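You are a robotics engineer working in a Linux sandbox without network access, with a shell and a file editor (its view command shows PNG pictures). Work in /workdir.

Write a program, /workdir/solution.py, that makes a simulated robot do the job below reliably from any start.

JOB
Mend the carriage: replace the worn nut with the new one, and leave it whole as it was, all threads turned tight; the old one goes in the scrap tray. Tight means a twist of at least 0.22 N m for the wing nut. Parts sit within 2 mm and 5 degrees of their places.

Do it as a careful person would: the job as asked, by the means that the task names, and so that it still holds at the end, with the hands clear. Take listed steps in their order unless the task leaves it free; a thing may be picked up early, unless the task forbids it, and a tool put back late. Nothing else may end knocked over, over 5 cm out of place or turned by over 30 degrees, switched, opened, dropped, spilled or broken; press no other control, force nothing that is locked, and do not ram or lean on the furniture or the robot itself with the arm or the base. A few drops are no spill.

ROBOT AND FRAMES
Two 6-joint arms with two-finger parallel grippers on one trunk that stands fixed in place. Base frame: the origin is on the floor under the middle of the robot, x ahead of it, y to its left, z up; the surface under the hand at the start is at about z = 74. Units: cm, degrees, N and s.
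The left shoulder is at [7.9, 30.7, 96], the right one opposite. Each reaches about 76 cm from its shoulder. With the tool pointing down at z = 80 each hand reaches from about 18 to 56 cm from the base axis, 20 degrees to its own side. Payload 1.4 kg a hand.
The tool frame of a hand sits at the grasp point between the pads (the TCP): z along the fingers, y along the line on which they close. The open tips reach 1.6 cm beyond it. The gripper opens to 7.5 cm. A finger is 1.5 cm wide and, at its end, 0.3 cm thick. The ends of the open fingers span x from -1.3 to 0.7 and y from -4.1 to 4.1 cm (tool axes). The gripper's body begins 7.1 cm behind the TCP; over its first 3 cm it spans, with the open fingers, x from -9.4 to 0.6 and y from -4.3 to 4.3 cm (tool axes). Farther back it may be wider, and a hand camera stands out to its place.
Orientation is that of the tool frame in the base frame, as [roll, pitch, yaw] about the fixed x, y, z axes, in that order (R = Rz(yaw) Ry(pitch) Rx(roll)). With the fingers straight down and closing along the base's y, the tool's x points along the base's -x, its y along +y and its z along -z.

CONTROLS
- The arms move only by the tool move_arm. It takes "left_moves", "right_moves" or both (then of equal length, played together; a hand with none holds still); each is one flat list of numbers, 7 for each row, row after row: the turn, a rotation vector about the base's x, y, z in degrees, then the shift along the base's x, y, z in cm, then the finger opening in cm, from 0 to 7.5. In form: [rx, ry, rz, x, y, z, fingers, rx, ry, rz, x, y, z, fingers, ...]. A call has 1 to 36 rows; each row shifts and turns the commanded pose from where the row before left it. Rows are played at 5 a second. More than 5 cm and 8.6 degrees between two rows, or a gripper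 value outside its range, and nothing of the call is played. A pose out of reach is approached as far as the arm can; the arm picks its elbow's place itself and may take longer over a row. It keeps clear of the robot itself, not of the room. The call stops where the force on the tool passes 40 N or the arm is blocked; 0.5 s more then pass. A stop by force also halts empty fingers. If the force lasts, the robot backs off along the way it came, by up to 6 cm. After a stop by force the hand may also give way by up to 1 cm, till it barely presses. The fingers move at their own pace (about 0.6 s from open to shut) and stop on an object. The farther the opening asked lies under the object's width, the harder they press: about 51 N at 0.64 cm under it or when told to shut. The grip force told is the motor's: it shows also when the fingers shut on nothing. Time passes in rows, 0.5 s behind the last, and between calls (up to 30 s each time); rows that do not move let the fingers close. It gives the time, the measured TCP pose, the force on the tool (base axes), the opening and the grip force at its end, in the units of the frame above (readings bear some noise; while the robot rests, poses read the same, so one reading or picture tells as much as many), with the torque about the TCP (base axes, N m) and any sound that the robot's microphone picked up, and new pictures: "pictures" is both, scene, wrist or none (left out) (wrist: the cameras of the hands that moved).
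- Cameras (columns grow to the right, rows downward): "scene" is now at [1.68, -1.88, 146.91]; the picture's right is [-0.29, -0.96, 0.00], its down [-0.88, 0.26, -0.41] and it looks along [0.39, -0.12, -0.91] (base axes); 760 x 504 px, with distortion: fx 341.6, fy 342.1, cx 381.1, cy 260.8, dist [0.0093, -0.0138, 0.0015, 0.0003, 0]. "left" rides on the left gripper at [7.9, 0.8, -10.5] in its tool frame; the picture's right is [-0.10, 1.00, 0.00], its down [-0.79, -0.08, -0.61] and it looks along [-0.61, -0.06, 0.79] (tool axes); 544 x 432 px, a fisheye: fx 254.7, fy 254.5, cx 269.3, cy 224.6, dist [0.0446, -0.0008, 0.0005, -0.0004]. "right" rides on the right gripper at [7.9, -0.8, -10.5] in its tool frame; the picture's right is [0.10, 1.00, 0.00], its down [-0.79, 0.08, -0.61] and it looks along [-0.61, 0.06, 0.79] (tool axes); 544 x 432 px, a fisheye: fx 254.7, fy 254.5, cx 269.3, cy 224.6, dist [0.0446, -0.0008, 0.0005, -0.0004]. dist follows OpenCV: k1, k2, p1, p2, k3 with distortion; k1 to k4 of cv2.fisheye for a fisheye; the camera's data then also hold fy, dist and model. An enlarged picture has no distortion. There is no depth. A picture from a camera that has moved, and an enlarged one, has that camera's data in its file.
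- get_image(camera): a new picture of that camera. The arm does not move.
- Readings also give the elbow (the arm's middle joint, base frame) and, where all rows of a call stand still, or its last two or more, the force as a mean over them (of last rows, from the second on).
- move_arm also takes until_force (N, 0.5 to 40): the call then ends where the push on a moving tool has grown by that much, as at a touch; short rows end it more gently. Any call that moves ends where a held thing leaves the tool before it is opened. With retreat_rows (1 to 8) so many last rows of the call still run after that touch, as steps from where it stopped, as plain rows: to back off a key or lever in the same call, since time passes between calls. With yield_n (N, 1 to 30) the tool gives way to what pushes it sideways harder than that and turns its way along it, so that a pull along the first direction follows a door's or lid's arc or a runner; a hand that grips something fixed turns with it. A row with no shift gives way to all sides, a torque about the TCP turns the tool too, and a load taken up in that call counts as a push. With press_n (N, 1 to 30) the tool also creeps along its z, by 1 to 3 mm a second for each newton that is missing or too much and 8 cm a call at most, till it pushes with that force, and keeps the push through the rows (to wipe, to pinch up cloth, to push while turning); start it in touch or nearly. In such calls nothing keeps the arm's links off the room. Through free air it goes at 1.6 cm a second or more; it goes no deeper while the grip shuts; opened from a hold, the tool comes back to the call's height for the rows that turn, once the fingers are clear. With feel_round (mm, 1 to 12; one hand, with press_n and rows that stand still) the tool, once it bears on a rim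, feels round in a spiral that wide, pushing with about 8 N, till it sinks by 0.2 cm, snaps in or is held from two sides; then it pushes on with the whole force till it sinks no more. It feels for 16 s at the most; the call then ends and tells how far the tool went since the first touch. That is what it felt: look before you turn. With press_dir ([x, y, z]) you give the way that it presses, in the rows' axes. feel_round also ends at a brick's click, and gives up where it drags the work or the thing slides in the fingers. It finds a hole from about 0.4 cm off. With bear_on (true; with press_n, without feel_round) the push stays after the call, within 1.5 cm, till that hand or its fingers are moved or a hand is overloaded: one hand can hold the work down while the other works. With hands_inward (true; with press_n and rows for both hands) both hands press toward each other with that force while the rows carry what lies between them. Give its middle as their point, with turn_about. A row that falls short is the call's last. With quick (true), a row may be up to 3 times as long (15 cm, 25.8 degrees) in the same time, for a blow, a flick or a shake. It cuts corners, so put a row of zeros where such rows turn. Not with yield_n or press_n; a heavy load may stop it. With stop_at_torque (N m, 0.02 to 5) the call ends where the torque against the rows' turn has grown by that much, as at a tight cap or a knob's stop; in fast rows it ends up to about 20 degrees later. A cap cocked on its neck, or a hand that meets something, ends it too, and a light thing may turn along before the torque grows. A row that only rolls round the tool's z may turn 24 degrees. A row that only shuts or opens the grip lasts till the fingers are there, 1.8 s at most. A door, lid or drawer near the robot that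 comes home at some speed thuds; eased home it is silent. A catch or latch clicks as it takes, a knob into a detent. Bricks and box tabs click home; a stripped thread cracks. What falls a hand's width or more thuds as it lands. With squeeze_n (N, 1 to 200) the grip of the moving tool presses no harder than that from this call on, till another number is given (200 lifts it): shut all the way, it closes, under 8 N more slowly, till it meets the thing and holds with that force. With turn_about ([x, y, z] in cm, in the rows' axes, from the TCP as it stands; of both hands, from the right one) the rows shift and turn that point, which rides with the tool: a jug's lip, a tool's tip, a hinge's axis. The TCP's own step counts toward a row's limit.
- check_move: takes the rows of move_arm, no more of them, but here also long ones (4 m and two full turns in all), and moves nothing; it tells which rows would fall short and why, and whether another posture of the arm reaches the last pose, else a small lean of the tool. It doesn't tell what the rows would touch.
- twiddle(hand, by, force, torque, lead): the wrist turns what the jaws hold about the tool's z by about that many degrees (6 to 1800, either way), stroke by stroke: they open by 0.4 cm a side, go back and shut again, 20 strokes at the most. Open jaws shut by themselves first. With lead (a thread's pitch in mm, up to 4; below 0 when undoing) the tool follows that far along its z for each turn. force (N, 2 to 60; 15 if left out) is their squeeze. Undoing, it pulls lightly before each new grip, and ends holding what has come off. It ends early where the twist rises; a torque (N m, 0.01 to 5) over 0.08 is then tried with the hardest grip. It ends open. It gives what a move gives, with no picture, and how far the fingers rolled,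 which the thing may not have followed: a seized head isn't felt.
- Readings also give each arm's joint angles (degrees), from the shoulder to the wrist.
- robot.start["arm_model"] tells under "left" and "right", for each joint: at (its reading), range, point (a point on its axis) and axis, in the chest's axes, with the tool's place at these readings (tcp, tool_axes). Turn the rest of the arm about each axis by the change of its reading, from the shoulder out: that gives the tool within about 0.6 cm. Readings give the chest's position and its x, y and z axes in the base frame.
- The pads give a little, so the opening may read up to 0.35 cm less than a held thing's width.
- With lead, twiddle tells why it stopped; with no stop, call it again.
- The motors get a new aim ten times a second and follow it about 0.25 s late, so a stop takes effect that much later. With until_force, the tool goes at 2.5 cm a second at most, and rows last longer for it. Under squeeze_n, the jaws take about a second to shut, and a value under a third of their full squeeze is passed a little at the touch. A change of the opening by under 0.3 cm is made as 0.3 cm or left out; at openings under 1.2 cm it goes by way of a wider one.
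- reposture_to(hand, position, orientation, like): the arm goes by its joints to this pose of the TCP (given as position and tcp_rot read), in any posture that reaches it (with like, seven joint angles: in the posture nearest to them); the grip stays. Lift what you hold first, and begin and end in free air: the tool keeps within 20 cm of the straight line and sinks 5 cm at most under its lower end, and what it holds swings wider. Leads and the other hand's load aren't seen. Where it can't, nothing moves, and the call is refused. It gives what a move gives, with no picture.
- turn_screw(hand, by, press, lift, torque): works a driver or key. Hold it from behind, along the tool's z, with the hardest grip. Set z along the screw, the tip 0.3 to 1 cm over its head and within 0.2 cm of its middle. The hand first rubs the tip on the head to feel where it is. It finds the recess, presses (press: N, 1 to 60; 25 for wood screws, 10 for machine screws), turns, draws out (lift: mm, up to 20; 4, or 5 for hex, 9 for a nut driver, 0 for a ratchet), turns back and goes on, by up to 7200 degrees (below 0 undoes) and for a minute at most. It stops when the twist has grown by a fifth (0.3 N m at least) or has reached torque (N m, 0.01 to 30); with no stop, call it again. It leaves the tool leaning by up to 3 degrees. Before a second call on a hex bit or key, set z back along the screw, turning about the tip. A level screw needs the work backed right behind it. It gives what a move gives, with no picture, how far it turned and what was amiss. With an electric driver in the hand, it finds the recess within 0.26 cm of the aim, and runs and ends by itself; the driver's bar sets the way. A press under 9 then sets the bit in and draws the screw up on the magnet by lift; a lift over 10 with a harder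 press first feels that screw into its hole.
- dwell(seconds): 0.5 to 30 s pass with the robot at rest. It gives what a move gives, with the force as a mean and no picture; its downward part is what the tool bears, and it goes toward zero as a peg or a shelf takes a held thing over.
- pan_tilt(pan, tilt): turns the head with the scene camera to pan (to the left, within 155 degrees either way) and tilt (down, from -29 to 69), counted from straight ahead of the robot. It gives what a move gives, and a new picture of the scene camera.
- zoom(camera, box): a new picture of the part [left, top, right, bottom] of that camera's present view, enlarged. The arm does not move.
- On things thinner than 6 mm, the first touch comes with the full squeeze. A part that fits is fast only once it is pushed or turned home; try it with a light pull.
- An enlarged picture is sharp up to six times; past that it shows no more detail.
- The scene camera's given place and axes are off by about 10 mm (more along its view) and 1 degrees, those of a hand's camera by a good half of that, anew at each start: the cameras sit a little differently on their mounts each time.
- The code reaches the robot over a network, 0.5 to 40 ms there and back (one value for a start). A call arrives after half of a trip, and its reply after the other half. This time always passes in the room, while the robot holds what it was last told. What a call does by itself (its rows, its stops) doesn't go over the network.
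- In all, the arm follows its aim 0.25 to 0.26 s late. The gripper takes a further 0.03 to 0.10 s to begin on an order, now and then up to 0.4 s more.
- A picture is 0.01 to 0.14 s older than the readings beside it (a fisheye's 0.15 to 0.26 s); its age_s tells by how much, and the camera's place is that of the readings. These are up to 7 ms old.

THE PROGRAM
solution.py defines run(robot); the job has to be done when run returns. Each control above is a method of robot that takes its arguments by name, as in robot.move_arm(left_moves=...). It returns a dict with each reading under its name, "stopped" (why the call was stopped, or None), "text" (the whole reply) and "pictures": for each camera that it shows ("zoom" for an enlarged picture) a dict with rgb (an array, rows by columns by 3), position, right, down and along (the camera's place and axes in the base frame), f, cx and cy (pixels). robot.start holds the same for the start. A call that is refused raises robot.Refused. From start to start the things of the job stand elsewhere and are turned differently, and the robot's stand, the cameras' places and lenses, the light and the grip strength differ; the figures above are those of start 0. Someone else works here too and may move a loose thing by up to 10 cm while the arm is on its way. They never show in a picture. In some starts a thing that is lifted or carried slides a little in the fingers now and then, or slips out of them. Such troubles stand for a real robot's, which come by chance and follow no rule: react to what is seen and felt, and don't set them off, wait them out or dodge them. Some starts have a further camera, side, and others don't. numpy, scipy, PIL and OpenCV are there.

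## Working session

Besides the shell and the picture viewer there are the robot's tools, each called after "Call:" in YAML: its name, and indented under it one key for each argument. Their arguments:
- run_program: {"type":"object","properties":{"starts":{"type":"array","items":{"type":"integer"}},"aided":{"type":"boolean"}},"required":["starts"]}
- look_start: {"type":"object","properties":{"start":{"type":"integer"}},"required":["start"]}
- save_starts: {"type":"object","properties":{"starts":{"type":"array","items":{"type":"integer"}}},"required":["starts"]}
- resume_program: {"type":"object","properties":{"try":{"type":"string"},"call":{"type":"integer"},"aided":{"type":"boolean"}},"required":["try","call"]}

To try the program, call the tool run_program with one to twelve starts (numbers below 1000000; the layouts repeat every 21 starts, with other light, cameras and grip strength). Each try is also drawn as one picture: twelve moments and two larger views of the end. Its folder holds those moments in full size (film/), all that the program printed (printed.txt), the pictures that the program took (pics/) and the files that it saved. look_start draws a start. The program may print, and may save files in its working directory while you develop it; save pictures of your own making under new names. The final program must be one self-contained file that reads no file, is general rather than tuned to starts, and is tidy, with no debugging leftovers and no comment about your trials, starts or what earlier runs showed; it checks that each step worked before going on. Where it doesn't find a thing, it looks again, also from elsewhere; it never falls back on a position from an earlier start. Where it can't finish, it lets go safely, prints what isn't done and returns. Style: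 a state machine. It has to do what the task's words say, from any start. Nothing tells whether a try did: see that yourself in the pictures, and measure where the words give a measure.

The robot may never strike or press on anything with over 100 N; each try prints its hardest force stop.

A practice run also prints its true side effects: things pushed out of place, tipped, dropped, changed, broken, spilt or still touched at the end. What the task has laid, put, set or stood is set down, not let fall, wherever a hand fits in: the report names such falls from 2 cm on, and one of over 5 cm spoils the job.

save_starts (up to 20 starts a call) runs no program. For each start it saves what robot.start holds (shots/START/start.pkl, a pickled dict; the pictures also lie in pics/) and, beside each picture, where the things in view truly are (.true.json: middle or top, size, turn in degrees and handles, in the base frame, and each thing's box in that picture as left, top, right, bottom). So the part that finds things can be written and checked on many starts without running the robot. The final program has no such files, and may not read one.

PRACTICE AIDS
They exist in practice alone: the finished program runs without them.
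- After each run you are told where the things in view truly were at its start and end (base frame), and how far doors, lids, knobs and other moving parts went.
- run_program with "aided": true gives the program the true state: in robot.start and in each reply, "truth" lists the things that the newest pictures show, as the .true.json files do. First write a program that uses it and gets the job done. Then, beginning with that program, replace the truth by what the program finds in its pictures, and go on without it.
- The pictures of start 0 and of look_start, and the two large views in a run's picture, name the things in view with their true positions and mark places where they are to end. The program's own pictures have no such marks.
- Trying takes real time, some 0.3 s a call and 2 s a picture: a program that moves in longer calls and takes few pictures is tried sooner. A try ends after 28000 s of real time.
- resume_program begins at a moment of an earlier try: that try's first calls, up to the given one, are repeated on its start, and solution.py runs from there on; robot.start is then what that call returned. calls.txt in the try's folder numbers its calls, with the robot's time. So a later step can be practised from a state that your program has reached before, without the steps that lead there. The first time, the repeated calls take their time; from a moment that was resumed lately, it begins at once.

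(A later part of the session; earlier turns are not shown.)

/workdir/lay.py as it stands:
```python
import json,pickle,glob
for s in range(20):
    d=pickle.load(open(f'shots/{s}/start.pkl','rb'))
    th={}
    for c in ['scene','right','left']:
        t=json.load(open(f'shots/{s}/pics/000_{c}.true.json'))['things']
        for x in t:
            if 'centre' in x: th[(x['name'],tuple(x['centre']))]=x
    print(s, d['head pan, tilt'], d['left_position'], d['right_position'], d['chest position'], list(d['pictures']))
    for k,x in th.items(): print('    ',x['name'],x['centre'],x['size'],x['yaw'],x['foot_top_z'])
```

View /workdir/pics/all_scene.png

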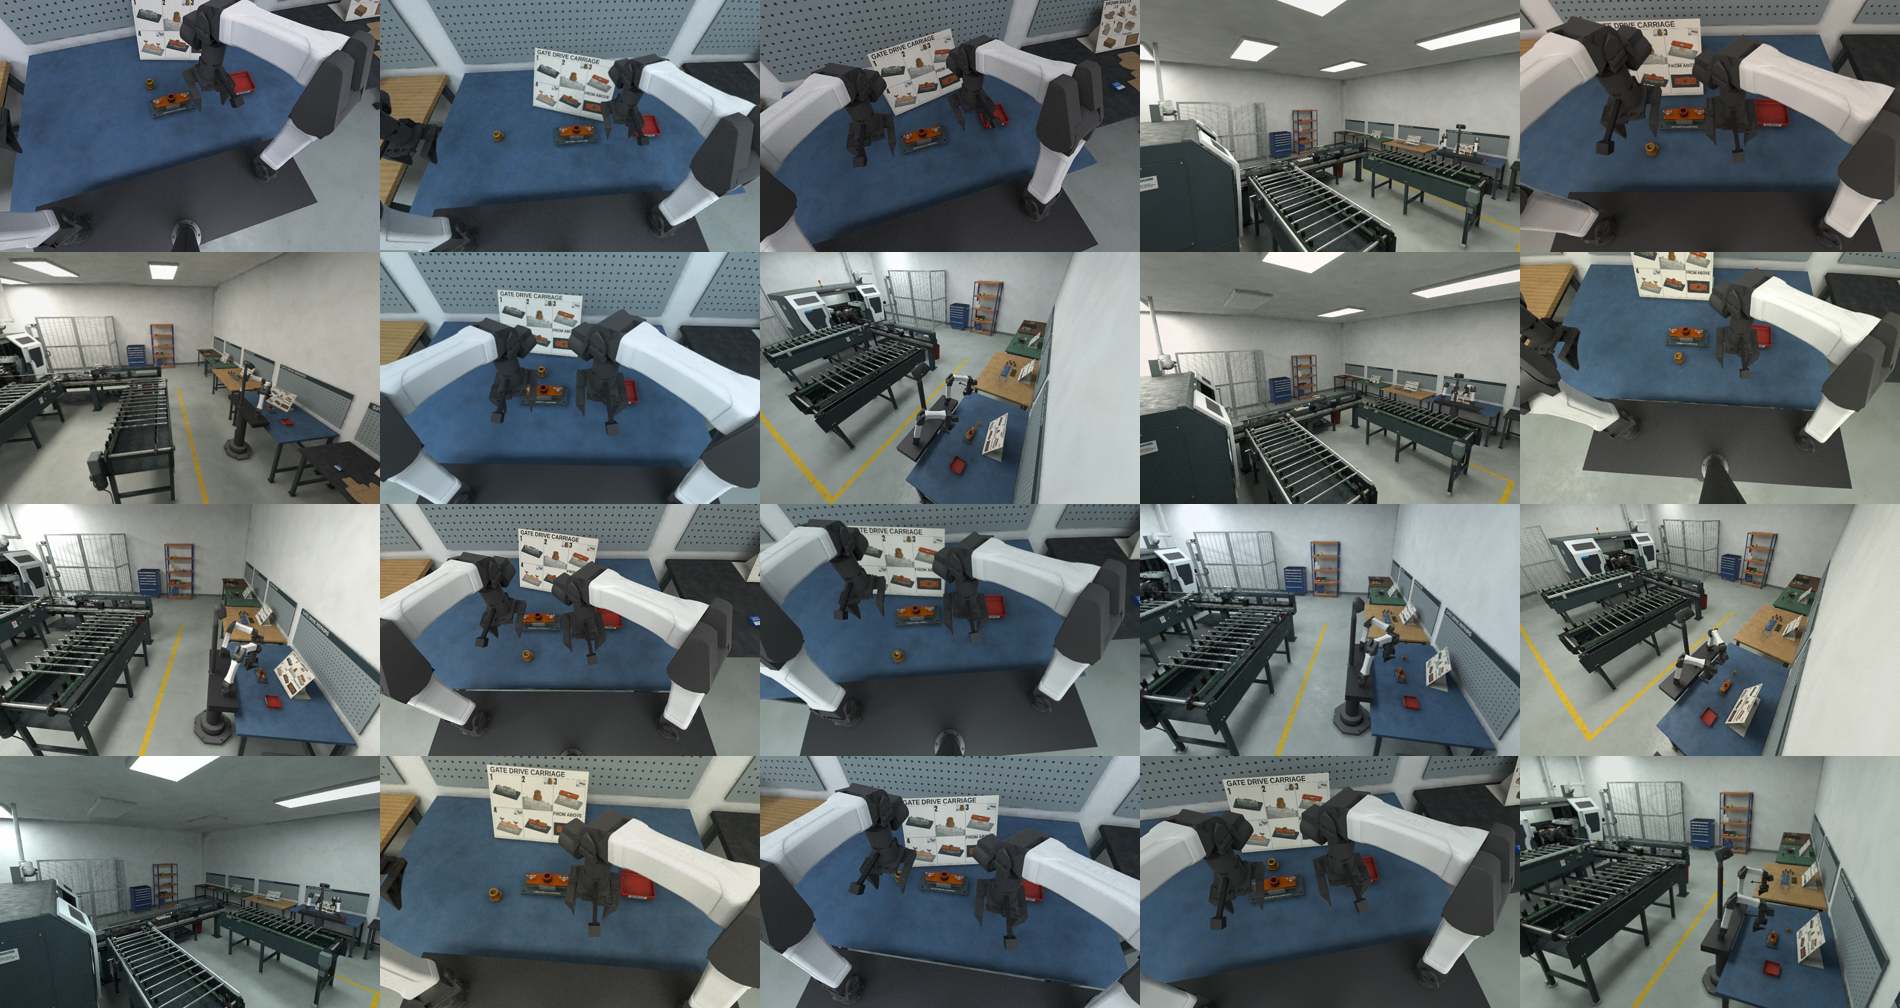

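View /workdir/runs/002_start0/pics/004_zoom.png

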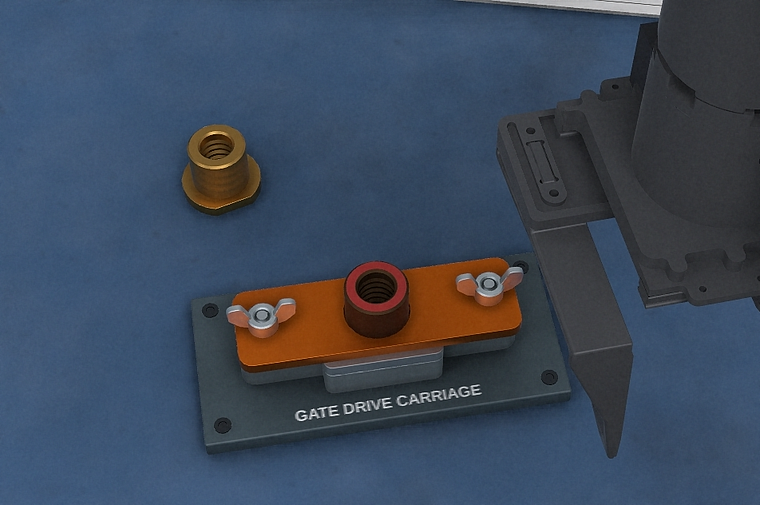

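View /workdir/runs/002_start0/pics/005_zoom.png

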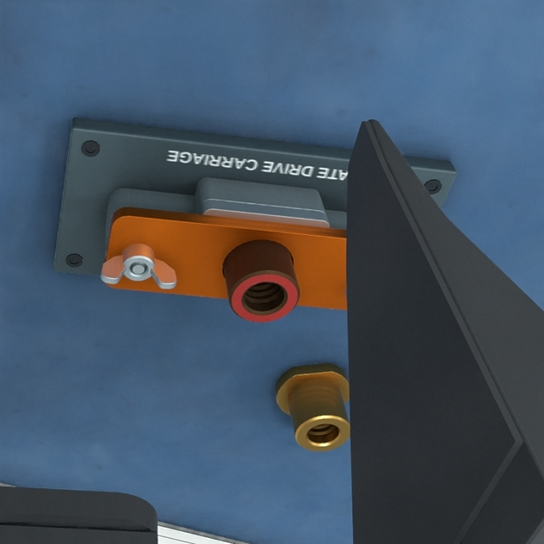

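```bash
cd /workdir; sed -i "s/d\['head pan, tilt'\]/d.get('head pan, tilt')/" lay.py; python3 lay.py | grep -v "wing nut\|worn"; python3 -c "
import pickle
for s in (3,4,7):
    d=pickle.load(open(f'shots/{s}/start.pkl','rb'))
    print(d['text']); 
    for c,p in d['pictures'].items(): print(c,{k:(v if k!='rgb' else v.shape) for k,v in p.items()})
"
python3 -c "
from PIL import Image
W=Image.new('RGB',(380*5,302*4))
for s in range(20):
    W.paste(Image.open(f'shots/{s}/pics/000_right.png').resize((380,302)),((s%5)*380,(s//5)*302))
W.save('pics/all_right.png')
"
```

```text
0 [-16.6, 66.0] [29.35, 41.27, 100.27] [28.51, -17.42, 100.19] [-0.02, 0.02, 95.99] ['scene', 'right', 'left']
     new nut [62.6, -0.2, 76.0] [4.9, 4.4, 4.0] -75.0 [74.0, 78.0]
     keeper plate [48.5, -8.0, 78.4] [16.0, 5.0, 0.8] -90.0 [78.0, 78.8]
     scrap tray [51.0, -44.0, 75.4] [13.0, 12.0, 2.8] -93.0 [74.0, 76.8]
1 [-4.4, 57.9] [28.35, 43.02, 98.08] [33.29, -21.01, 97.92] [0.0, 0.0, 95.99] ['scene', 'right', 'left']
     new nut [50.1, 30.9, 76.0] [4.9, 4.4, 4.0] -16.0 [74.0, 78.0]
     keeper plate [48.5, -8.0, 78.4] [16.0, 5.0, 0.8] -90.0 [78.0, 78.8]
     scrap tray [51.0, -44.0, 75.4] [13.0, 12.0, 2.8] -93.0 [74.0, 76.8]
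     leaflet [72.0, -8.3, 87.3] [42.0, 19.3, 26.5] -110.0 [74.0, 100.5]
2 [-17.9, 55.8] [32.01, 10.11, 97.95] [34.08, -19.97, 97.91] [0.02, 0.0, 96.0] ['scene', 'right', 'left']
     new nut [63.4, 18.3, 76.0] [4.9, 4.4, 4.0] -161.0 [74.0, 78.0]
     keeper plate [48.5, -3.0, 78.4] [16.0, 5.0, 0.8] -90.0 [78.0, 78.8]
     scrap tray [51.0, -39.0, 75.4] [13.0, 12.0, 2.8] -93.0 [74.0, 76.8]
3 None [27.54, 44.15, 97.7] [35.71, -23.46, 97.94] [0.0, -0.01, 95.99] ['scene', 'right', 'left', 'side']
     new nut [52.7, 20.8, 76.0] [4.9, 4.4, 4.0] -151.0 [74.0, 78.0]
     keeper plate [48.5, -3.0, 78.4] [16.0, 5.0, 0.8] -90.0 [78.0, 78.8]
     scrap tray [51.0, -39.0, 75.4] [13.0, 12.0, 2.8] -93.0 [74.0, 76.8]
4 [-0.1, 60.6] [27.32, 19.06, 102.02] [26.9, -4.31, 97.95] [0.01, 0.0, 96.01] ['scene', 'right', 'left', 'side']
     new nut [34.4, 23.9, 76.0] [4.9, 4.4, 4.0] -9.0 [74.0, 78.0]
     keeper plate [48.5, 12.0, 78.4] [16.0, 5.0, 0.8] -90.0 [78.0, 78.8]
     scrap tray [51.0, -24.0, 75.4] [13.0, 12.0, 2.8] -93.0 [74.0, 76.8]
5 None [31.23, 11.73, 97.97] [26.18, -8.37, 102.49] [-0.01, -0.0, 96.0] ['scene', 'right', 'left', 'side']
     new nut [51.8, 33.1, 76.0] [4.9, 4.4, 4.0] -32.0 [74.0, 78.0]
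     keeper plate [48.5, 2.0, 78.4] [16.0, 5.0, 0.8] -90.0 [78.0, 78.8]
     leaflet [73.9, 14.0, 87.3] [42.0, 19.3, 26.5] -73.0 [74.0, 100.5]
     scrap tray [51.0, -34.0, 75.4] [13.0, 12.0, 2.8] -93.0 [74.0, 76.8]
6 [0.9, 55.6] [29.54, 15.62, 97.95] [26.14, -7.74, 102.62] [0.03, 0.0, 95.99] ['scene', 'right', 'left']
     new nut [61.5, 14.6, 76.0] [4.9, 4.4, 4.0] -122.0 [74.0, 78.0]
     keeper plate [48.5, 12.0, 78.4] [16.0, 5.0, 0.8] -90.0 [78.0, 78.8]
     scrap tray [51.0, -24.0, 75.4] [13.0, 12.0, 2.8] -93.0 [74.0, 76.8]
7 None [22.66, 49.76, 97.91] [26.33, -7.42, 98.03] [-0.01, -0.02, 96.0] ['scene', 'right', 'left', 'side']
     new nut [51.3, 31.3, 76.0] [4.9, 4.4, 4.0] 41.0 [74.0, 78.0]
     keeper plate [48.5, 12.0, 78.4] [16.0, 5.0, 0.8] -90.0 [78.0, 78.8]
     scrap tray [51.0, -24.0, 75.4] [13.0, 12.0, 2.8] -93.0 [74.0, 76.8]
8 None [29.77, 14.9, 97.95] [24.79, -11.25, 103.04] [-0.0, -0.0, 96.0] ['scene', 'right', 'left', 'side']
     new nut [43.2, 28.9, 76.0] [4.9, 4.4, 4.0] -153.0 [74.0, 78.0]
     keeper plate [48.5, 2.0, 78.4] [16.0, 5.0, 0.8] -90.0 [78.0, 78.8]
     leaflet [72.1, 9.7, 87.3] [42.0, 19.3, 26.5] -88.0 [74.0, 100.5]
     scrap tray [51.0, -34.0, 75.4] [13.0, 12.0, 2.8] -93.0 [74.0, 76.8]
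9 [4.5, 68.6] [21.9, 50.36, 100.58] [26.88, -4.36, 97.95] [-0.01, 0.01, 96.0] ['scene', 'right', 'left', 'side']
     new nut [40.8, 19.6, 76.0] [4.9, 4.4, 4.0] 40.0 [74.0, 78.0]
     keeper plate [53.5, 17.0, 78.4] [16.0, 5.0, 0.8] -90.0 [78.0, 78.8]
     scrap tray [56.0, -19.0, 75.4] [13.0, 12.0, 2.8] -93.0 [74.0, 76.8]
10 None [32.71, 22.2, 97.92] [27.01, -3.36, 97.98] [0.0, 0.01, 96.0] ['scene', 'right', 'left', 'side']
     new nut [34.6, 28.8, 76.0] [4.9, 4.4, 4.0] 73.0 [74.0, 78.0]
     keeper plate [48.5, 12.0, 78.4] [16.0, 5.0, 0.8] -90.0 [78.0, 78.8]
     scrap tray [51.0, -24.0, 75.4] [13.0, 12.0, 2.8] -93.0 [74.0, 76.8]
11 [0.8, 59.5] [32.31, 22.38, 97.86] [27.08, -3.26, 97.94] [-0.02, -0.01, 96.0] ['scene', 'right', 'left']
     new nut [34.2, 20.6, 76.0] [4.9, 4.4, 4.0] 153.0 [74.0, 78.0]
     keeper plate [53.5, 17.0, 78.4] [16.0, 5.0, 0.8] -90.0 [78.0, 78.8]
     scrap tray [56.0, -19.0, 75.4] [13.0, 12.0, 2.8] -93.0 [74.0, 76.8]
12 [-4.1, 62.8] [34.87, 23.42, 97.88] [26.53, -6.4, 97.95] [-0.01, -0.0, 96.0] ['scene', 'right', 'left', 'side']
     new nut [28.2, 19.8, 76.0] [4.9, 4.4, 4.0] 6.0 [74.0, 78.0]
     keeper plate [48.5, 12.0, 78.4] [16.0, 5.0, 0.8] -90.0 [78.0, 78.8]
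     scrap tray [51.0, -24.0, 75.4] [13.0, 12.0, 2.8] -93.0 [74.0, 76.8]
     leaflet [71.7, 18.2, 87.3] [42.0, 19.3, 26.5] -97.0 [74.0, 100.5]
13 None [29.27, 16.12, 97.98] [26.18, -8.4, 102.7] [0.0, 0.01, 96.01] ['scene', 'right', 'left', 'side']
     new nut [58.5, 35.0, 76.0] [4.9, 4.4, 4.0] -6.0 [74.0, 78.0]
     keeper plate [48.5, 2.0, 78.4] [16.0, 5.0, 0.8] -90.0 [78.0, 78.8]
14 None [30.85, 12.46, 97.97] [30.19, -14.12, 97.96] [-0.0, 0.0, 96.0] ['scene', 'right', 'left', 'side']
     new nut [47.1, 25.3, 76.0] [4.9, 4.4, 4.0] -157.0 [74.0, 78.0]
     keeper plate [48.5, 2.0, 78.4] [16.0, 5.0, 0.8] -90.0 [78.0, 78.8]
     scrap tray [51.0, -34.0, 75.4] [13.0, 12.0, 2.8] -93.0 [74.0, 76.8]
15 None [29.75, 15.23, 97.97] [30.74, -13.5, 98.09] [0.01, 0.0, 95.98] ['scene', 'right', 'left', 'side']
     new nut [39.9, 21.7, 76.0] [4.9, 4.4, 4.0] 148.0 [74.0, 78.0]
     keeper plate [53.5, 7.0, 78.4] [16.0, 5.0, 0.8] -90.0 [78.0, 78.8]
     scrap tray [56.0, -29.0, 75.4] [13.0, 12.0, 2.8] -93.0 [74.0, 76.8]
16 [3.6, 57.9] [22.47, 49.96, 100.74] [26.96, -3.59, 97.91] [-0.01, -0.01, 96.01] ['scene', 'right', 'left']
     new nut [41.7, 32.1, 76.0] [4.9, 4.4, 4.0] -178.0 [74.0, 78.0]
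     keeper plate [48.5, 12.0, 78.4] [16.0, 5.0, 0.8] -90.0 [78.0, 78.8]
     scrap tray [51.0, -24.0, 75.4] [13.0, 12.0, 2.8] -93.0 [74.0, 76.8]
17 [8.4, 55.3] [31.71, 23.58, 100.75] [26.25, -7.46, 97.95] [0.0, -0.01, 95.99] ['scene', 'right', 'left']
     new nut [53.1, 32.8, 76.0] [4.9, 4.4, 4.0] 135.0 [74.0, 78.0]
     keeper plate [53.5, 12.0, 78.4] [16.0, 5.0, 0.8] -90.0 [78.0, 78.8]
     scrap tray [56.0, -24.0, 75.4] [13.0, 12.0, 2.8] -93.0 [74.0, 76.8]
18 [-10.5, 57.6] [29.06, 16.42, 97.97] [25.81, -9.06, 100.12] [-0.01, -0.0, 96.01] ['scene', 'right', 'left']
     new nut [60.4, 13.3, 76.0] [4.9, 4.4, 4.0] 80.0 [74.0, 78.0]
     keeper plate [48.5, 12.0, 78.4] [16.0, 5.0, 0.8] -90.0 [78.0, 78.8]
     scrap tray [51.0, -24.0, 75.4] [13.0, 12.0, 2.8] -93.0 [74.0, 76.8]
19 None [27.64, 43.99, 98.02] [32.96, -21.74, 97.96] [0.01, -0.0, 96.01] ['scene', 'right', 'left', 'side']
     new nut [61.3, 17.4, 76.0] [4.9, 4.4, 4.0] 74.0 [74.0, 78.0]
     keeper plate [48.5, -3.0, 78.4] [16.0, 5.0, 0.8] -90.0 [78.0, 78.8]
     scrap tray [51.0, -39.0, 75.4] [13.0, 12.0, 2.8] -93.0 [74.0, 76.8]
time_s: 0.0
left_position: [27.54, 44.15, 97.7]
left_tcp_rot: [179.3, 0.1, -179.9]
left_wrist_force: [0.1, 0.3, 0.7]
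left_torque: [0.02, -0.01, 0.0]
left_grip_width: 7.5
left_gripper_force: 0.1
left_joint angles: [-28.3, 4.7, 0.0, 100.4, 74.5, 90.5, -28.2]
left_elbow: [9.71, 32.0, 122.29]
right_position: [35.71, -23.46, 97.94]
right_tcp_rot: [179.7, 0.0, 180.0]
right_wrist_force: [-0.3, 1.0, -0.8]
right_torque: [0.03, -0.02, -0.02]
right_grip_width: 7.5
right_gripper_force: 0.0
right_joint angles: [10.7, 16.4, 0.0, 85.9, 77.6, 89.7, 10.8]
right_elbow: [15.31, -28.21, 121.3]
chest position: [0.0, -0.01, 95.99]
chest axes: [[1.0, 0.0, 0.0], [0.0, 1.0, 0.0], [0.0, 0.0, 1.0]]
scene {'position': array([-475.34, -135.25,  204.16]), 'right': array([ 0.7924, -0.61  ,  0.    ]), 'down': array([-0.0921, -0.1197, -0.9885]), 'along': array([ 0.603 ,  0.7833, -0.151 ]), 'f': 351.2, 'cx': 381.1, 'cy': 260.8, 'fy': 351.8, 'dist': array([ 0.0093, -0.0138,  0.0015,  0.0003,  0.    ]), 'model': 'radial', 'age_s': 0.107, 'rgb': (504, 760, 3)}
right {'position': array([ 27.75, -24.31, 108.33]), 'right': array([-0.0962,  0.9954,  0.0045]), 'down': array([0.7874, 0.0733, 0.6121]), 'along': array([ 0.6089,  0.0624, -0.7908]), 'f': 254.7, 'cx': 269.3, 'cy': 224.6, 'fy': 254.5, 'dist': array([ 0.0446, -0.0008,  0.0005, -0.0004]), 'model': 'fisheye', 'age_s': 0.183, 'rgb': (432, 544, 3)}
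left {'position': array([ 19.54,  44.7 , 108.13]), 'right': array([0.0965, 0.9952, 0.0117]), 'down': array([ 0.7865, -0.0835,  0.612 ]), 'along': array([ 0.61  , -0.0499, -0.7908]), 'f': 254.7, 'cx': 269.3, 'cy': 224.6, 'fy': 254.5, 'dist': array([ 0.0446, -0.0008,  0.0005, -0.0004]), 'model': 'fisheye', 'age_s': 0.182, 'rgb': (432, 544, 3)}
side {'position': array([-520.47, -194.13,  215.17]), 'right': array([ 0.7931, -0.6091,  0.    ]), 'down': array([-0.0913, -0.1189, -0.9887]), 'along': array([ 0.6022,  0.7841, -0.15  ]), 'f': 347.4, 'cx': 328.0, 'cy': 264.0, 'age_s': 0.111, 'rgb': (528, 656, 3)}
time_s: 0.0
left_position: [27.32, 19.06, 102.02]
left_tcp_rot: [-179.8, -0.2, 180.0]
left_wrist_force: [0.2, 0.3, -0.2]
left_torque: [0.02, -0.02, 0.01]
left_grip_width: 7.5
left_gripper_force: 0.1
left_joint angles: [22.9, 2.4, 0.0, 93.1, 84.7, 89.8, 22.9]
left_elbow: [8.8, 28.8, 122.39]
right_position: [26.9, -4.31, 97.95]
right_tcp_rot: [179.9, -0.1, -179.9]
right_wrist_force: [-0.2, 1.0, 1.0]
right_torque: [0.01, 0.01, 0.03]
right_grip_width: 7.5
right_gripper_force: 0.1
right_joint angles: [45.3, 19.6, 0.0, 81.7, 78.7, 89.8, 45.3]
right_elbow: [13.6, -22.3, 120.9]
chest position: [0.01, 0.0, 96.01]
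chest axes: [[1.0, 0.0004, 0.0], [-0.0004, 1.0, 0.0], [0.0, 0.0, 1.0]]
head pan, tilt: [-0.1, 60.6]
scene {'position': array([ 2.7300e+00, -2.0000e-02,  1.4757e+02]), 'right': array([-0.0021, -1.    ,  0.    ]), 'down': array([-0.8714,  0.0018, -0.4906]), 'along': array([ 0.4906, -0.001 , -0.8714]), 'f': 403.9, 'cx': 381.1, 'cy': 260.8, 'fy': 404.6, 'dist': array([ 0.0093, -0.0138,  0.0015,  0.0003,  0.    ]), 'model': 'radial', 'age_s': 0.037, 'rgb': (504, 760, 3)}
right {'position': array([ 19.02,  -5.15, 108.36]), 'right': array([-0.1003,  0.995 ,  0.0027]), 'down': array([0.7889, 0.0779, 0.6096]), 'along': array([ 0.6062,  0.0633, -0.7927]), 'f': 254.7, 'cx': 269.3, 'cy': 224.6, 'fy': 254.5, 'dist': array([ 0.0446, -0.0008,  0.0005, -0.0004]), 'model': 'fisheye', 'age_s': 0.182, 'rgb': (432, 544, 3)}
left {'position': array([ 19.44,  19.76, 112.51]), 'right': array([ 0.0971,  0.9953, -0.003 ]), 'down': array([ 0.7901, -0.0753,  0.6083]), 'along': array([ 0.6051, -0.0615, -0.7937]), 'f': 254.7, 'cx': 269.3, 'cy': 224.6, 'fy': 254.5, 'dist': array([ 0.0446, -0.0008,  0.0005, -0.0004]), 'model': 'fisheye', 'age_s': 0.187, 'rgb': (432, 544, 3)}
side {'position': array([ -13.19, -192.2 ,  212.1 ]), 'right': array([0.9852, 0.1713, 0.    ]), 'down': array([ 0.067 , -0.3851, -0.9204]), 'along': array([-0.1577,  0.9068, -0.3909]), 'f': 445.2, 'cx': 328.0, 'cy': 264.0, 'age_s': 0.022, 'rgb': (528, 656, 3)}
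time_s: 0.0
left_position: [22.66, 49.76, 97.91]
left_tcp_rot: [179.2, -0.1, -180.0]
left_wrist_force: [0.3, 0.3, -0.3]
left_torque: [0.01, -0.03, -0.03]
left_grip_width: 7.5
left_gripper_force: 0.0
left_joint angles: [-42.8, 3.2, 0.0, 101.6, 74.8, 90.6, -42.8]
left_elbow: [8.5, 32.3, 122.4]
right_position: [26.33, -7.42, 98.03]
right_tcp_rot: [179.2, 0.3, -180.0]
right_wrist_force: [0.7, 0.6, 0.3]
right_torque: [0.03, 0.01, 0.0]
right_grip_width: 7.5
right_gripper_force: 0.0
right_joint angles: [42.2, 13.0, 0.0, 90.0, 76.3, 89.6, 42.3]
right_elbow: [11.9, -24.71, 121.7]
chest position: [-0.01, -0.02, 96.0]
chest axes: [[1.0, 0.0, 0.0], [0.0, 1.0, 0.0], [0.0, 0.0, 1.0]]
scene {'position': array([ 75.97, -81.26, 227.59]), 'right': array([0.8553, 0.5182, 0.    ]), 'down': array([ 0.3279, -0.5412, -0.7743]), 'along': array([-0.4012,  0.6622, -0.6328]), 'f': 293.4, 'cx': 381.1, 'cy': 260.8, 'fy': 293.9, 'dist': array([ 0.0093, -0.0138,  0.0015,  0.0003,  0.    ]), 'model': 'radial', 'age_s': 0.036, 'rgb': (504, 760, 3)}
right {'position': array([ 18.38,  -8.33, 108.34]), 'right': array([-0.0979,  0.9951,  0.0116]), 'down': array([0.7825, 0.0699, 0.6188]), 'along': array([ 0.6149,  0.0695, -0.7854]), 'f': 254.7, 'cx': 269.3, 'cy': 224.6, 'fy': 254.5, 'dist': array([ 0.0446, -0.0008,  0.0005, -0.0004]), 'model': 'fisheye', 'age_s': 0.176, 'rgb': (432, 544, 3)}
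left {'position': array([ 14.87,  50.31, 108.38]), 'right': array([0.0967, 0.9952, 0.0124]), 'down': array([ 0.7865, -0.0841,  0.6118]), 'along': array([ 0.61  , -0.0494, -0.7909]), 'f': 254.7, 'cx': 269.3, 'cy': 224.6, 'fy': 254.5, 'dist': array([ 0.0446, -0.0008,  0.0005, -0.0004]), 'model': 'fisheye', 'age_s': 0.165, 'rgb': (432, 544, 3)}
side {'position': array([-523.5 ,  489.63,  227.63]), 'right': array([-0.797, -0.604,  0.   ]), 'down': array([-0.3675,  0.4849, -0.7936]), 'along': array([ 0.4793, -0.6325, -0.6084]), 'f': 378.7, 'cx': 328.0, 'cy': 264.0, 'age_s': 0.032, 'rgb': (528, 656, 3)}
```

View /workdir/pics/all_right.png

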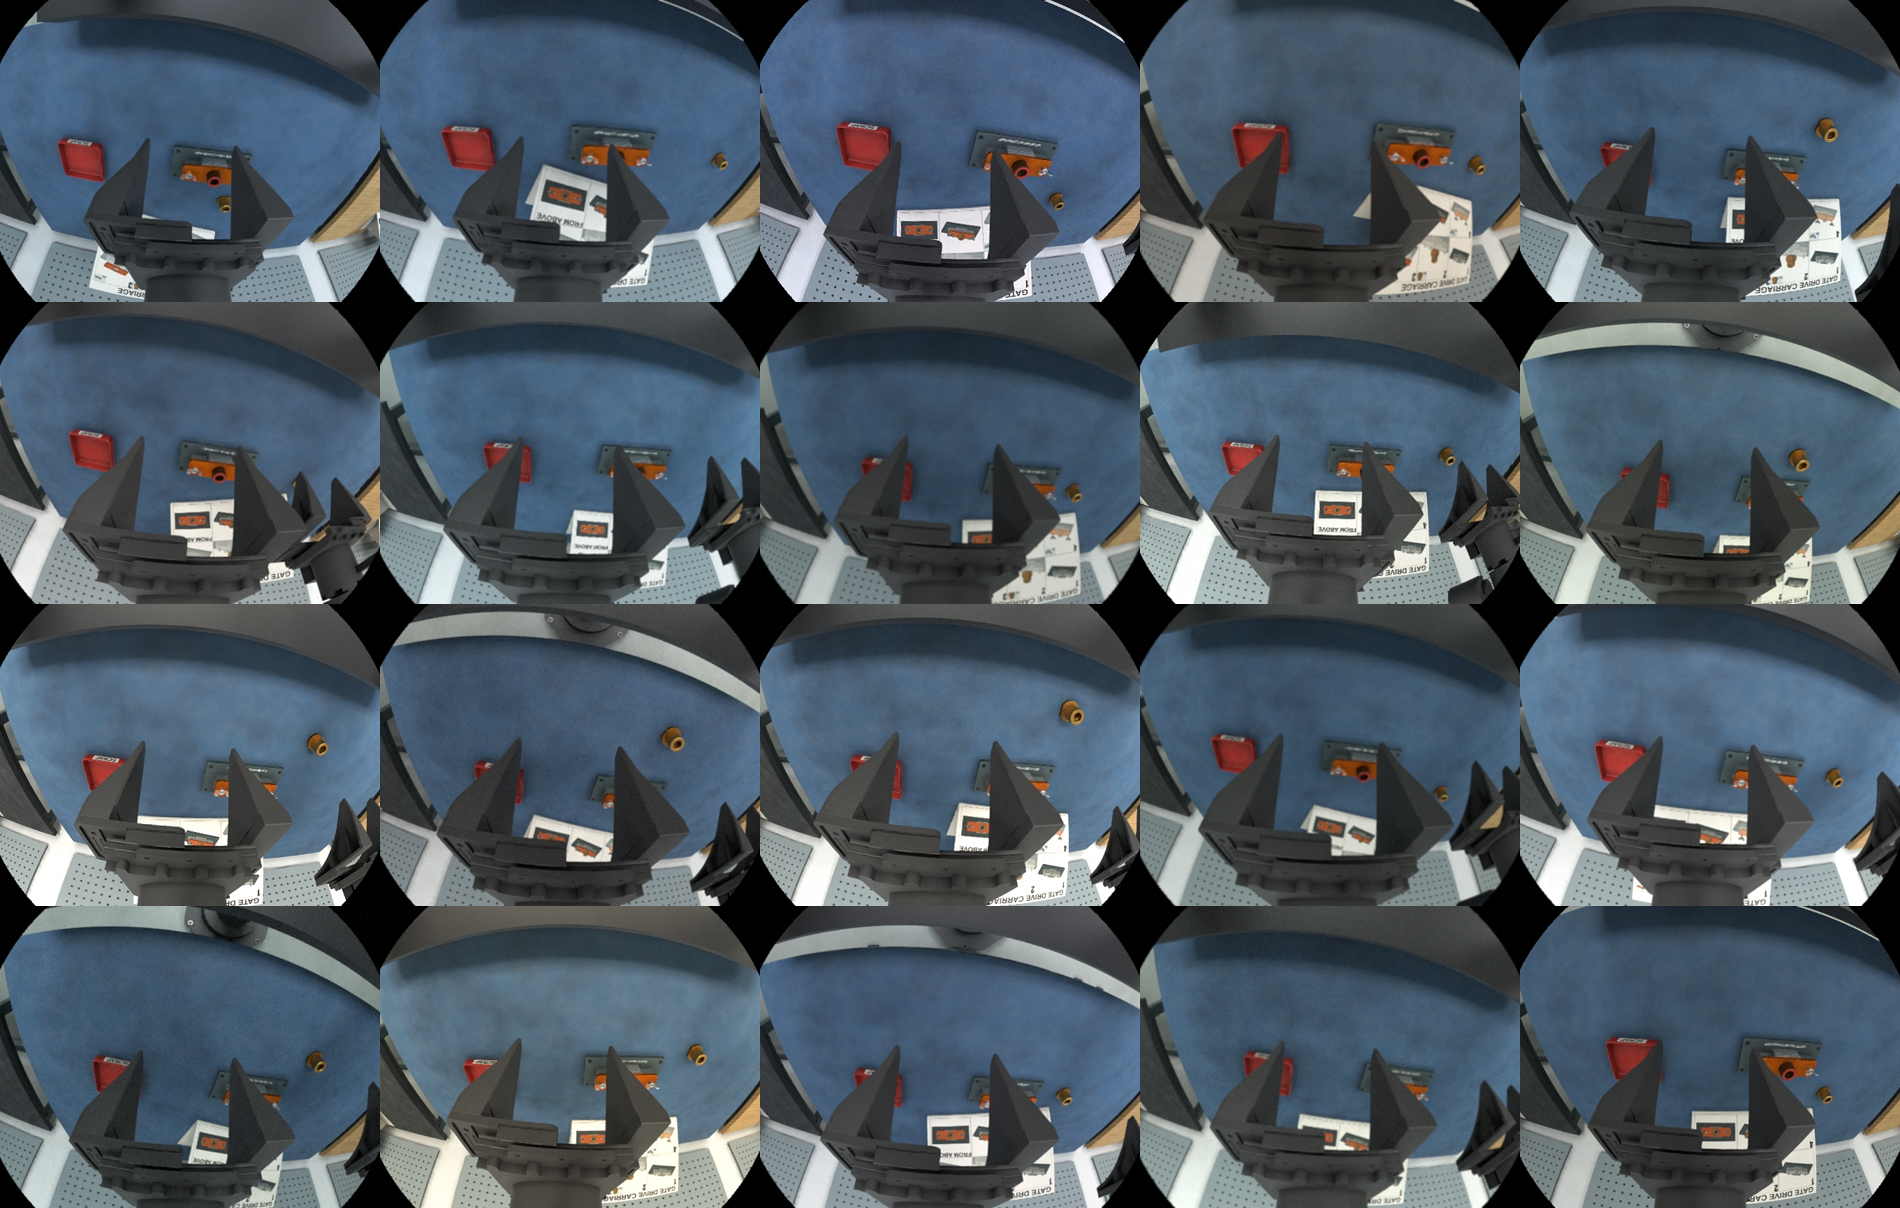

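```bash
cd /workdir; cat > solution.py <<'EOF'
import numpy as np, pickle
def run(robot):
    r = robot.move_arm(right_moves=[0,0,0,0,-4,0,7.5]*7, pictures='none')
    print(r['text'])
    r = robot.pan_tilt(pan=-4, tilt=42)
    r = robot.zoom(camera='scene', box=[290,170,480,330])
    r = robot.zoom(camera='scene', box=[290,180,400,270])
    r = robot.zoom(camera='scene', box=[370,180,480,270])
    r = robot.zoom(camera='scene', box=[290,240,400,330])
    r = robot.zoom(camera='scene', box=[370,240,480,330])
EOF
```

```text
(no output)
```

Call:
run_program:
  starts: [0]

```text
start 0: the program ran to its end; ended at 3 s after 7 calls; force stops 0; side effects: none; picture: runs/003_start0/film.png
truly, at the start (base frame, cm): new nut middle [62.6, -0.2, 76.0], turned -75.0 degrees; keeper plate middle [48.5, -8.0, 78.4], turned -90.0 degrees; wing nut middle [48.5, -1.6, 79.9], turned -90.0 degrees; wing nut middle [48.5, -14.4, 79.9], turned -90.0 degrees; worn nut middle [48.5, -8.0, 79.2], turned -90.0 degrees; scrap tray top [51.0, -44.0, 74.4], turned -93.0 degrees; scrap tray middle [51.0, -44.0, 75.4], turned -93.0 degrees
truly, at the end (base frame, cm): new nut middle [62.6, -0.2, 76.0], turned -75.0 degrees; keeper plate middle [48.5, -8.0, 78.4], turned -90.0 degrees; wing nut middle [48.5, -1.6, 79.9], turned -90.0 degrees; wing nut middle [48.5, -14.4, 79.9], turned -90.0 degrees; worn nut middle [48.5, -8.0, 79.2], turned -90.0 degrees; scrap tray top [51.0, -44.0, 74.4], turned -93.0 degrees; scrap tray middle [51.0, -44.0, 75.4], turned -93.0 degrees
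time_s: 2.0
left_position: [29.35, 41.27, 100.28]
left_tcp_rot: [179.2, 0.0, -179.7]
left_wrist_force: [0.2, 0.6, 0.2]
left_torque: [-0.01, 0.02, 0.01]
left_grip_width: 7.49
left_gripper_force: 0.0
left_joint angles: [-21.8, 5.8, 0.0, 93.3, 80.6, 90.7, -21.4]
left_elbow: [10.28, 31.68, 122.3]
right_position: [28.59, -45.44, 100.19]
right_tcp_rot: [-179.7, -0.2, 179.7]
right_wrist_force: [-3.7, 2.2, -2.9]
right_torque: [-0.03, 0.0, -0.03]
right_grip_width: 7.49
right_gripper_force: 0.1
right_joint angles: [-29.6, 8.6, 0.0, 90.3, 81.0, 90.3, -29.4]
right_elbow: [11.18, -32.92, 122.1]
right joints allow a turn about the tool's z of: [160.0, -90.0]
chest position: [-0.02, 0.02, 95.99]
chest axes: [[1.0, 0.0, 0.0], [0.0, 1.0, 0.0], [0.0, 0.0, 1.0]]
head pan, tilt: [-16.6, 66.0]
```

```bash
cd /workdir; ls runs/003_start0/pics; cat runs/003_start0/pics/002*.json; cat runs/002_start0/pics/005_zoom.json
```

```text
000_left.json
000_left.png
000_right.json
000_right.png
000_scene.json
000_scene.png
002_scene.json
002_scene.png
003_zoom.json
003_zoom.png
004_zoom.json
004_zoom.png
005_zoom.json
005_zoom.png
006_zoom.json
006_zoom.png
007_zoom.json
007_zoom.png
{"position": [4.86, -0.65, 150.32], "right": [-0.0684, -0.9977, 0.0], "down": [-0.6679, 0.0458, -0.7428], "along": [0.7411, -0.0508, -0.6695], "f": 341.6, "cx": 381.1, "cy": 260.8, "fy": 342.1, "dist": [0.0093, -0.0138, 0.0015, 0.0003, 0], "model": "radial", "age_s": 0.108}{"position": [20.6, -18.25, 110.56], "right": [-0.0938, 0.9956, 0.0051], "down": [0.7883, 0.0711, 0.6112], "along": [0.6081, 0.0613, -0.7915], "f": 845.5, "cx": 137.0, "cy": 175.6, "age_s": 0.214}
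```

View /workdir/runs/003_start0/pics/002_zoom.png

```text
The path /workdir/runs/003_start0/pics/002_zoom.png does not exist. Please provide a valid path.
```

View /workdir/runs/003_start0/pics/003_zoom.png

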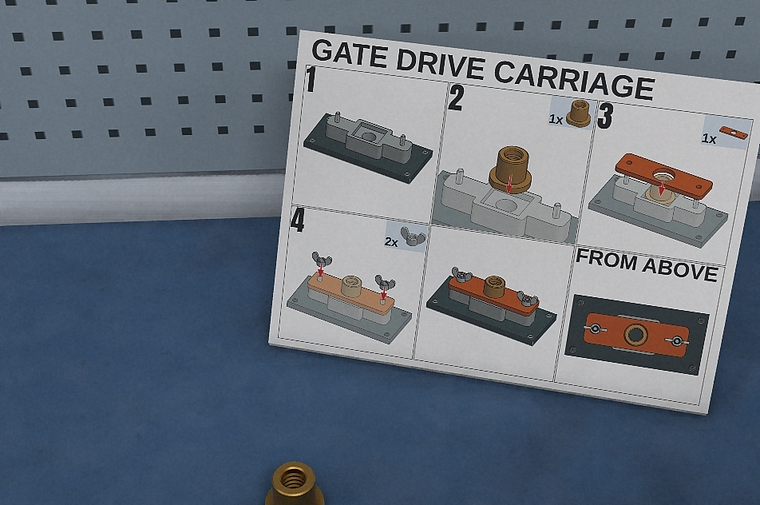

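```bash
cd /workdir; python3 -c "
from PIL import Image
ims=[Image.open(f'runs/003_start0/pics/00{i}_zoom.png') for i in (4,5,6,7)]
w,h=ims[0].size
W=Image.new('RGB',(2*w,2*h))
for i,im in enumerate(ims): W.paste(im,((i%2)*w,(i//2)*h))
W.save('pics/card.png')"
```

```text
(no output)
```

View /workdir/pics/card.png

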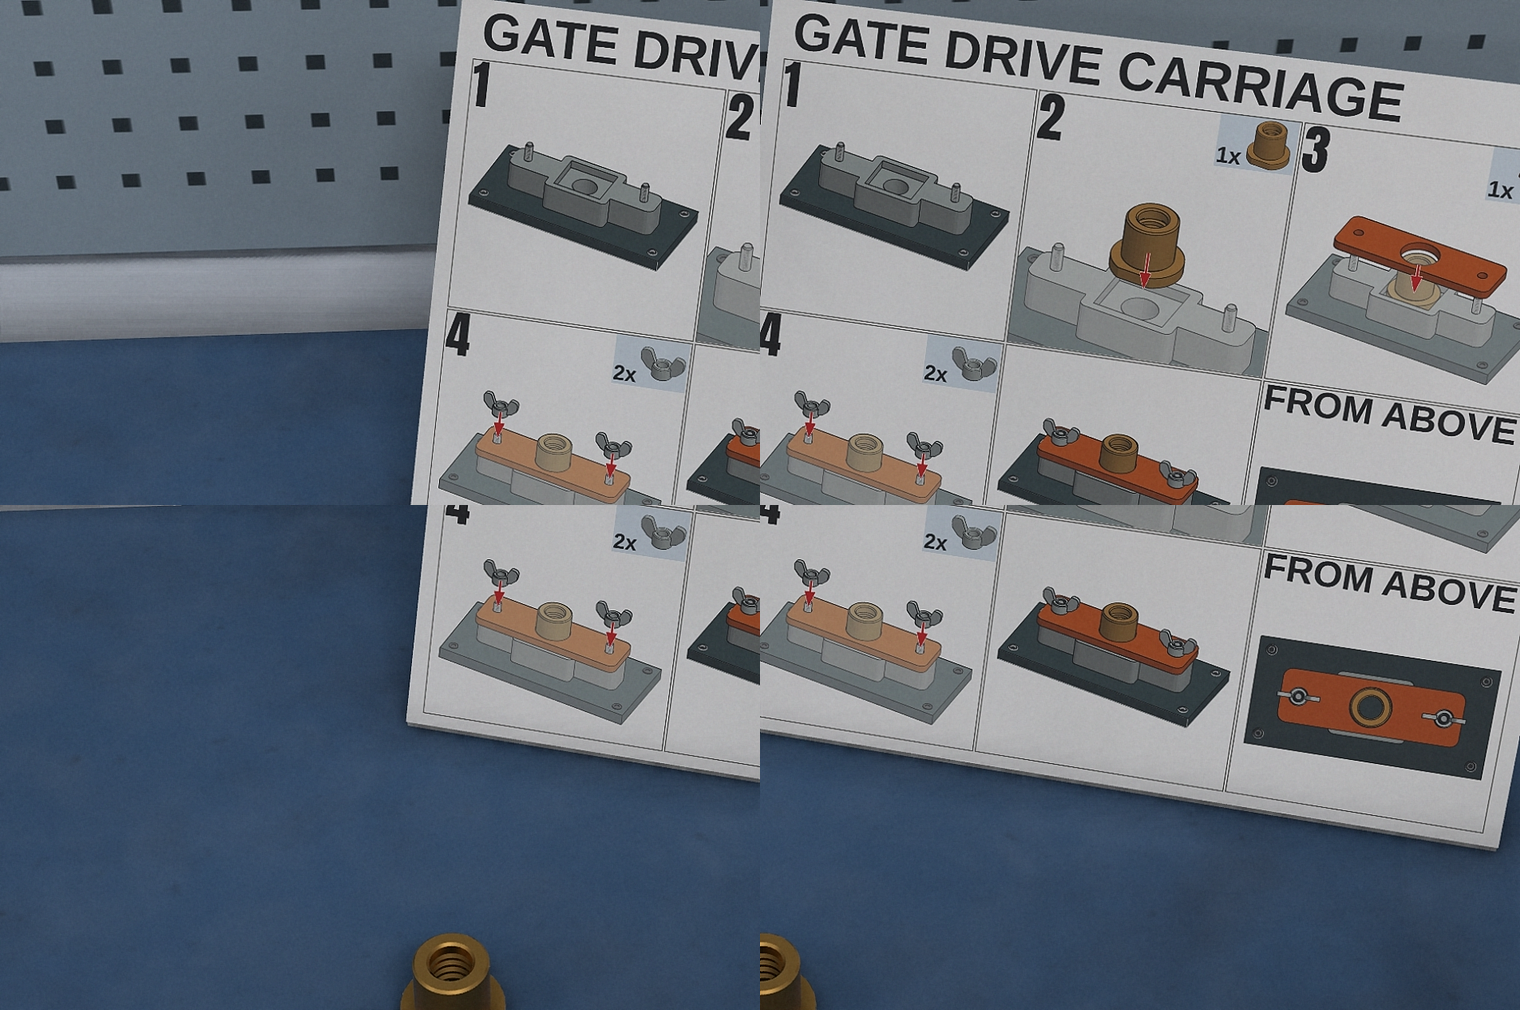

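```bash
cd /workdir; cat > kin0.py <<'EOF'
import pickle, numpy as np
from scipy.spatial.transform import Rotation as Ro
np.set_printoptions(precision=3,suppress=True,linewidth=150)
for s in (0,4,7):
  d=pickle.load(open(f'shots/{s}/start.pkl','rb'))
  for side in ('left','right'):
    m=d['arm_model'][side]
    P=np.array(m['point']);A=np.array(m['axis']);at=np.array(m['at'])
    tcp=np.array(m['tcp']);T=np.array(m['tool_axes'])
    # to zero
    for j in range(7):
        if np.linalg.norm(A[j])<.5: continue
        R=Ro.from_rotvec(A[j]/np.linalg.norm(A[j])*np.radians(-at[j])).as_matrix(); p=P[j].copy()
        P[j+1:]=(P[j+1:]-p)@R.T+p; A[j+1:]=A[j+1:]@R.T; tcp=R@(tcp-p)+p; T=T@R.T
    print(s,side); print(np.c_[P,A]); print(tcp); print(T)
EOF
python3 kin0.py | head -60; python3 -c "import cv2,scipy,numpy;print(cv2.__version__,scipy.__version__,numpy.__version__)"; pip list 2>/dev/null | head -40
```

```text
0 left
[[ 6.    30.    -4.09   0.     0.    -1.   ]
 [ 8.002 29.998  0.     0.     1.     0.   ]
 [ 8.002 29.998  0.     0.     0.     0.   ]
 [ 8.    29.998 26.395  0.     1.    -0.   ]
 [ 1.993 29.997 50.896  0.     1.    -0.   ]
 [-1.96  29.997 58.298 -1.     0.    -0.   ]
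 [ 1.994 26.468 58.299  0.     1.    -0.   ]]
[ 6.395 13.361 58.304]
[[ 1.  0.  0.]
 [-0. -0.  1.]
 [-0. -1.  0.]]
0 right
[[  6.    -30.     -4.09    0.      0.      1.   ]
 [  7.995 -30.      0.      0.      1.      0.   ]
 [  7.995 -30.      0.      0.      0.      0.   ]
 [  8.002 -29.999  26.4     0.      1.     -0.   ]
 [  1.999 -29.995  50.898   0.      1.     -0.   ]
 [ -1.955 -29.996  58.305   1.     -0.     -0.   ]
 [  2.003 -26.473  58.305   0.      1.      0.   ]]
[  6.404 -13.373  58.307]
[[ 1. -0.  0.]
 [ 0.  0. -1.]
 [ 0.  1.  0.]]
4 left
[[ 6.    30.    -4.09   0.     0.    -1.   ]
 [ 7.998 29.999  0.     0.     1.     0.   ]
 [ 7.998 29.999  0.     0.     0.     0.   ]
 [ 7.996 30.002 26.402  0.     1.    -0.   ]
 [ 1.997 29.999 50.899  0.     1.    -0.   ]
 [-1.955 30.002 58.297 -1.     0.    -0.   ]
 [ 1.992 26.47  58.298  0.     1.    -0.   ]]
[ 6.395 13.371 58.3  ]
[[ 1. -0.  0.]
 [-0.  0.  1.]
 [-0. -1.  0.]]
4 right
[[  6.    -30.     -4.09    0.      0.      1.   ]
 [  7.994 -29.998   0.      0.      1.      0.   ]
 [  7.994 -29.998   0.      0.      0.      0.   ]
 [  8.005 -29.993  26.399   0.      1.     -0.   ]
 [  1.998 -29.999  50.898   0.      1.      0.   ]
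 [ -1.947 -29.994  58.308   1.     -0.     -0.   ]
 [  2.005 -26.474  58.318   0.      1.      0.   ]]
[  6.413 -13.373  58.312]
[[ 1. -0. -0.]
 [-0.  0. -1.]
 [ 0.  1.  0.]]
7 left
[[ 6.    30.    -4.09   0.     0.    -1.   ]
 [ 8.003 29.999 -0.    -0.     1.     0.   ]
 [ 8.003 29.999 -0.     0.     0.     0.   ]
 [ 8.005 29.998 26.4   -0.     1.    -0.   ]
 [ 2.01  29.996 50.894 -0.     1.    -0.   ]
 [-1.94  30.001 58.287 -1.    -0.     0.   ]
 [ 2.011 26.464 58.283 -0.     1.     0.   ]]
[ 6.41  13.369 58.288]
[[ 1.  0. -0.]
 [ 0. -0.  1.]
 [ 0. -1. -0.]]
4.12.0 1.16.1 2.3.5
```

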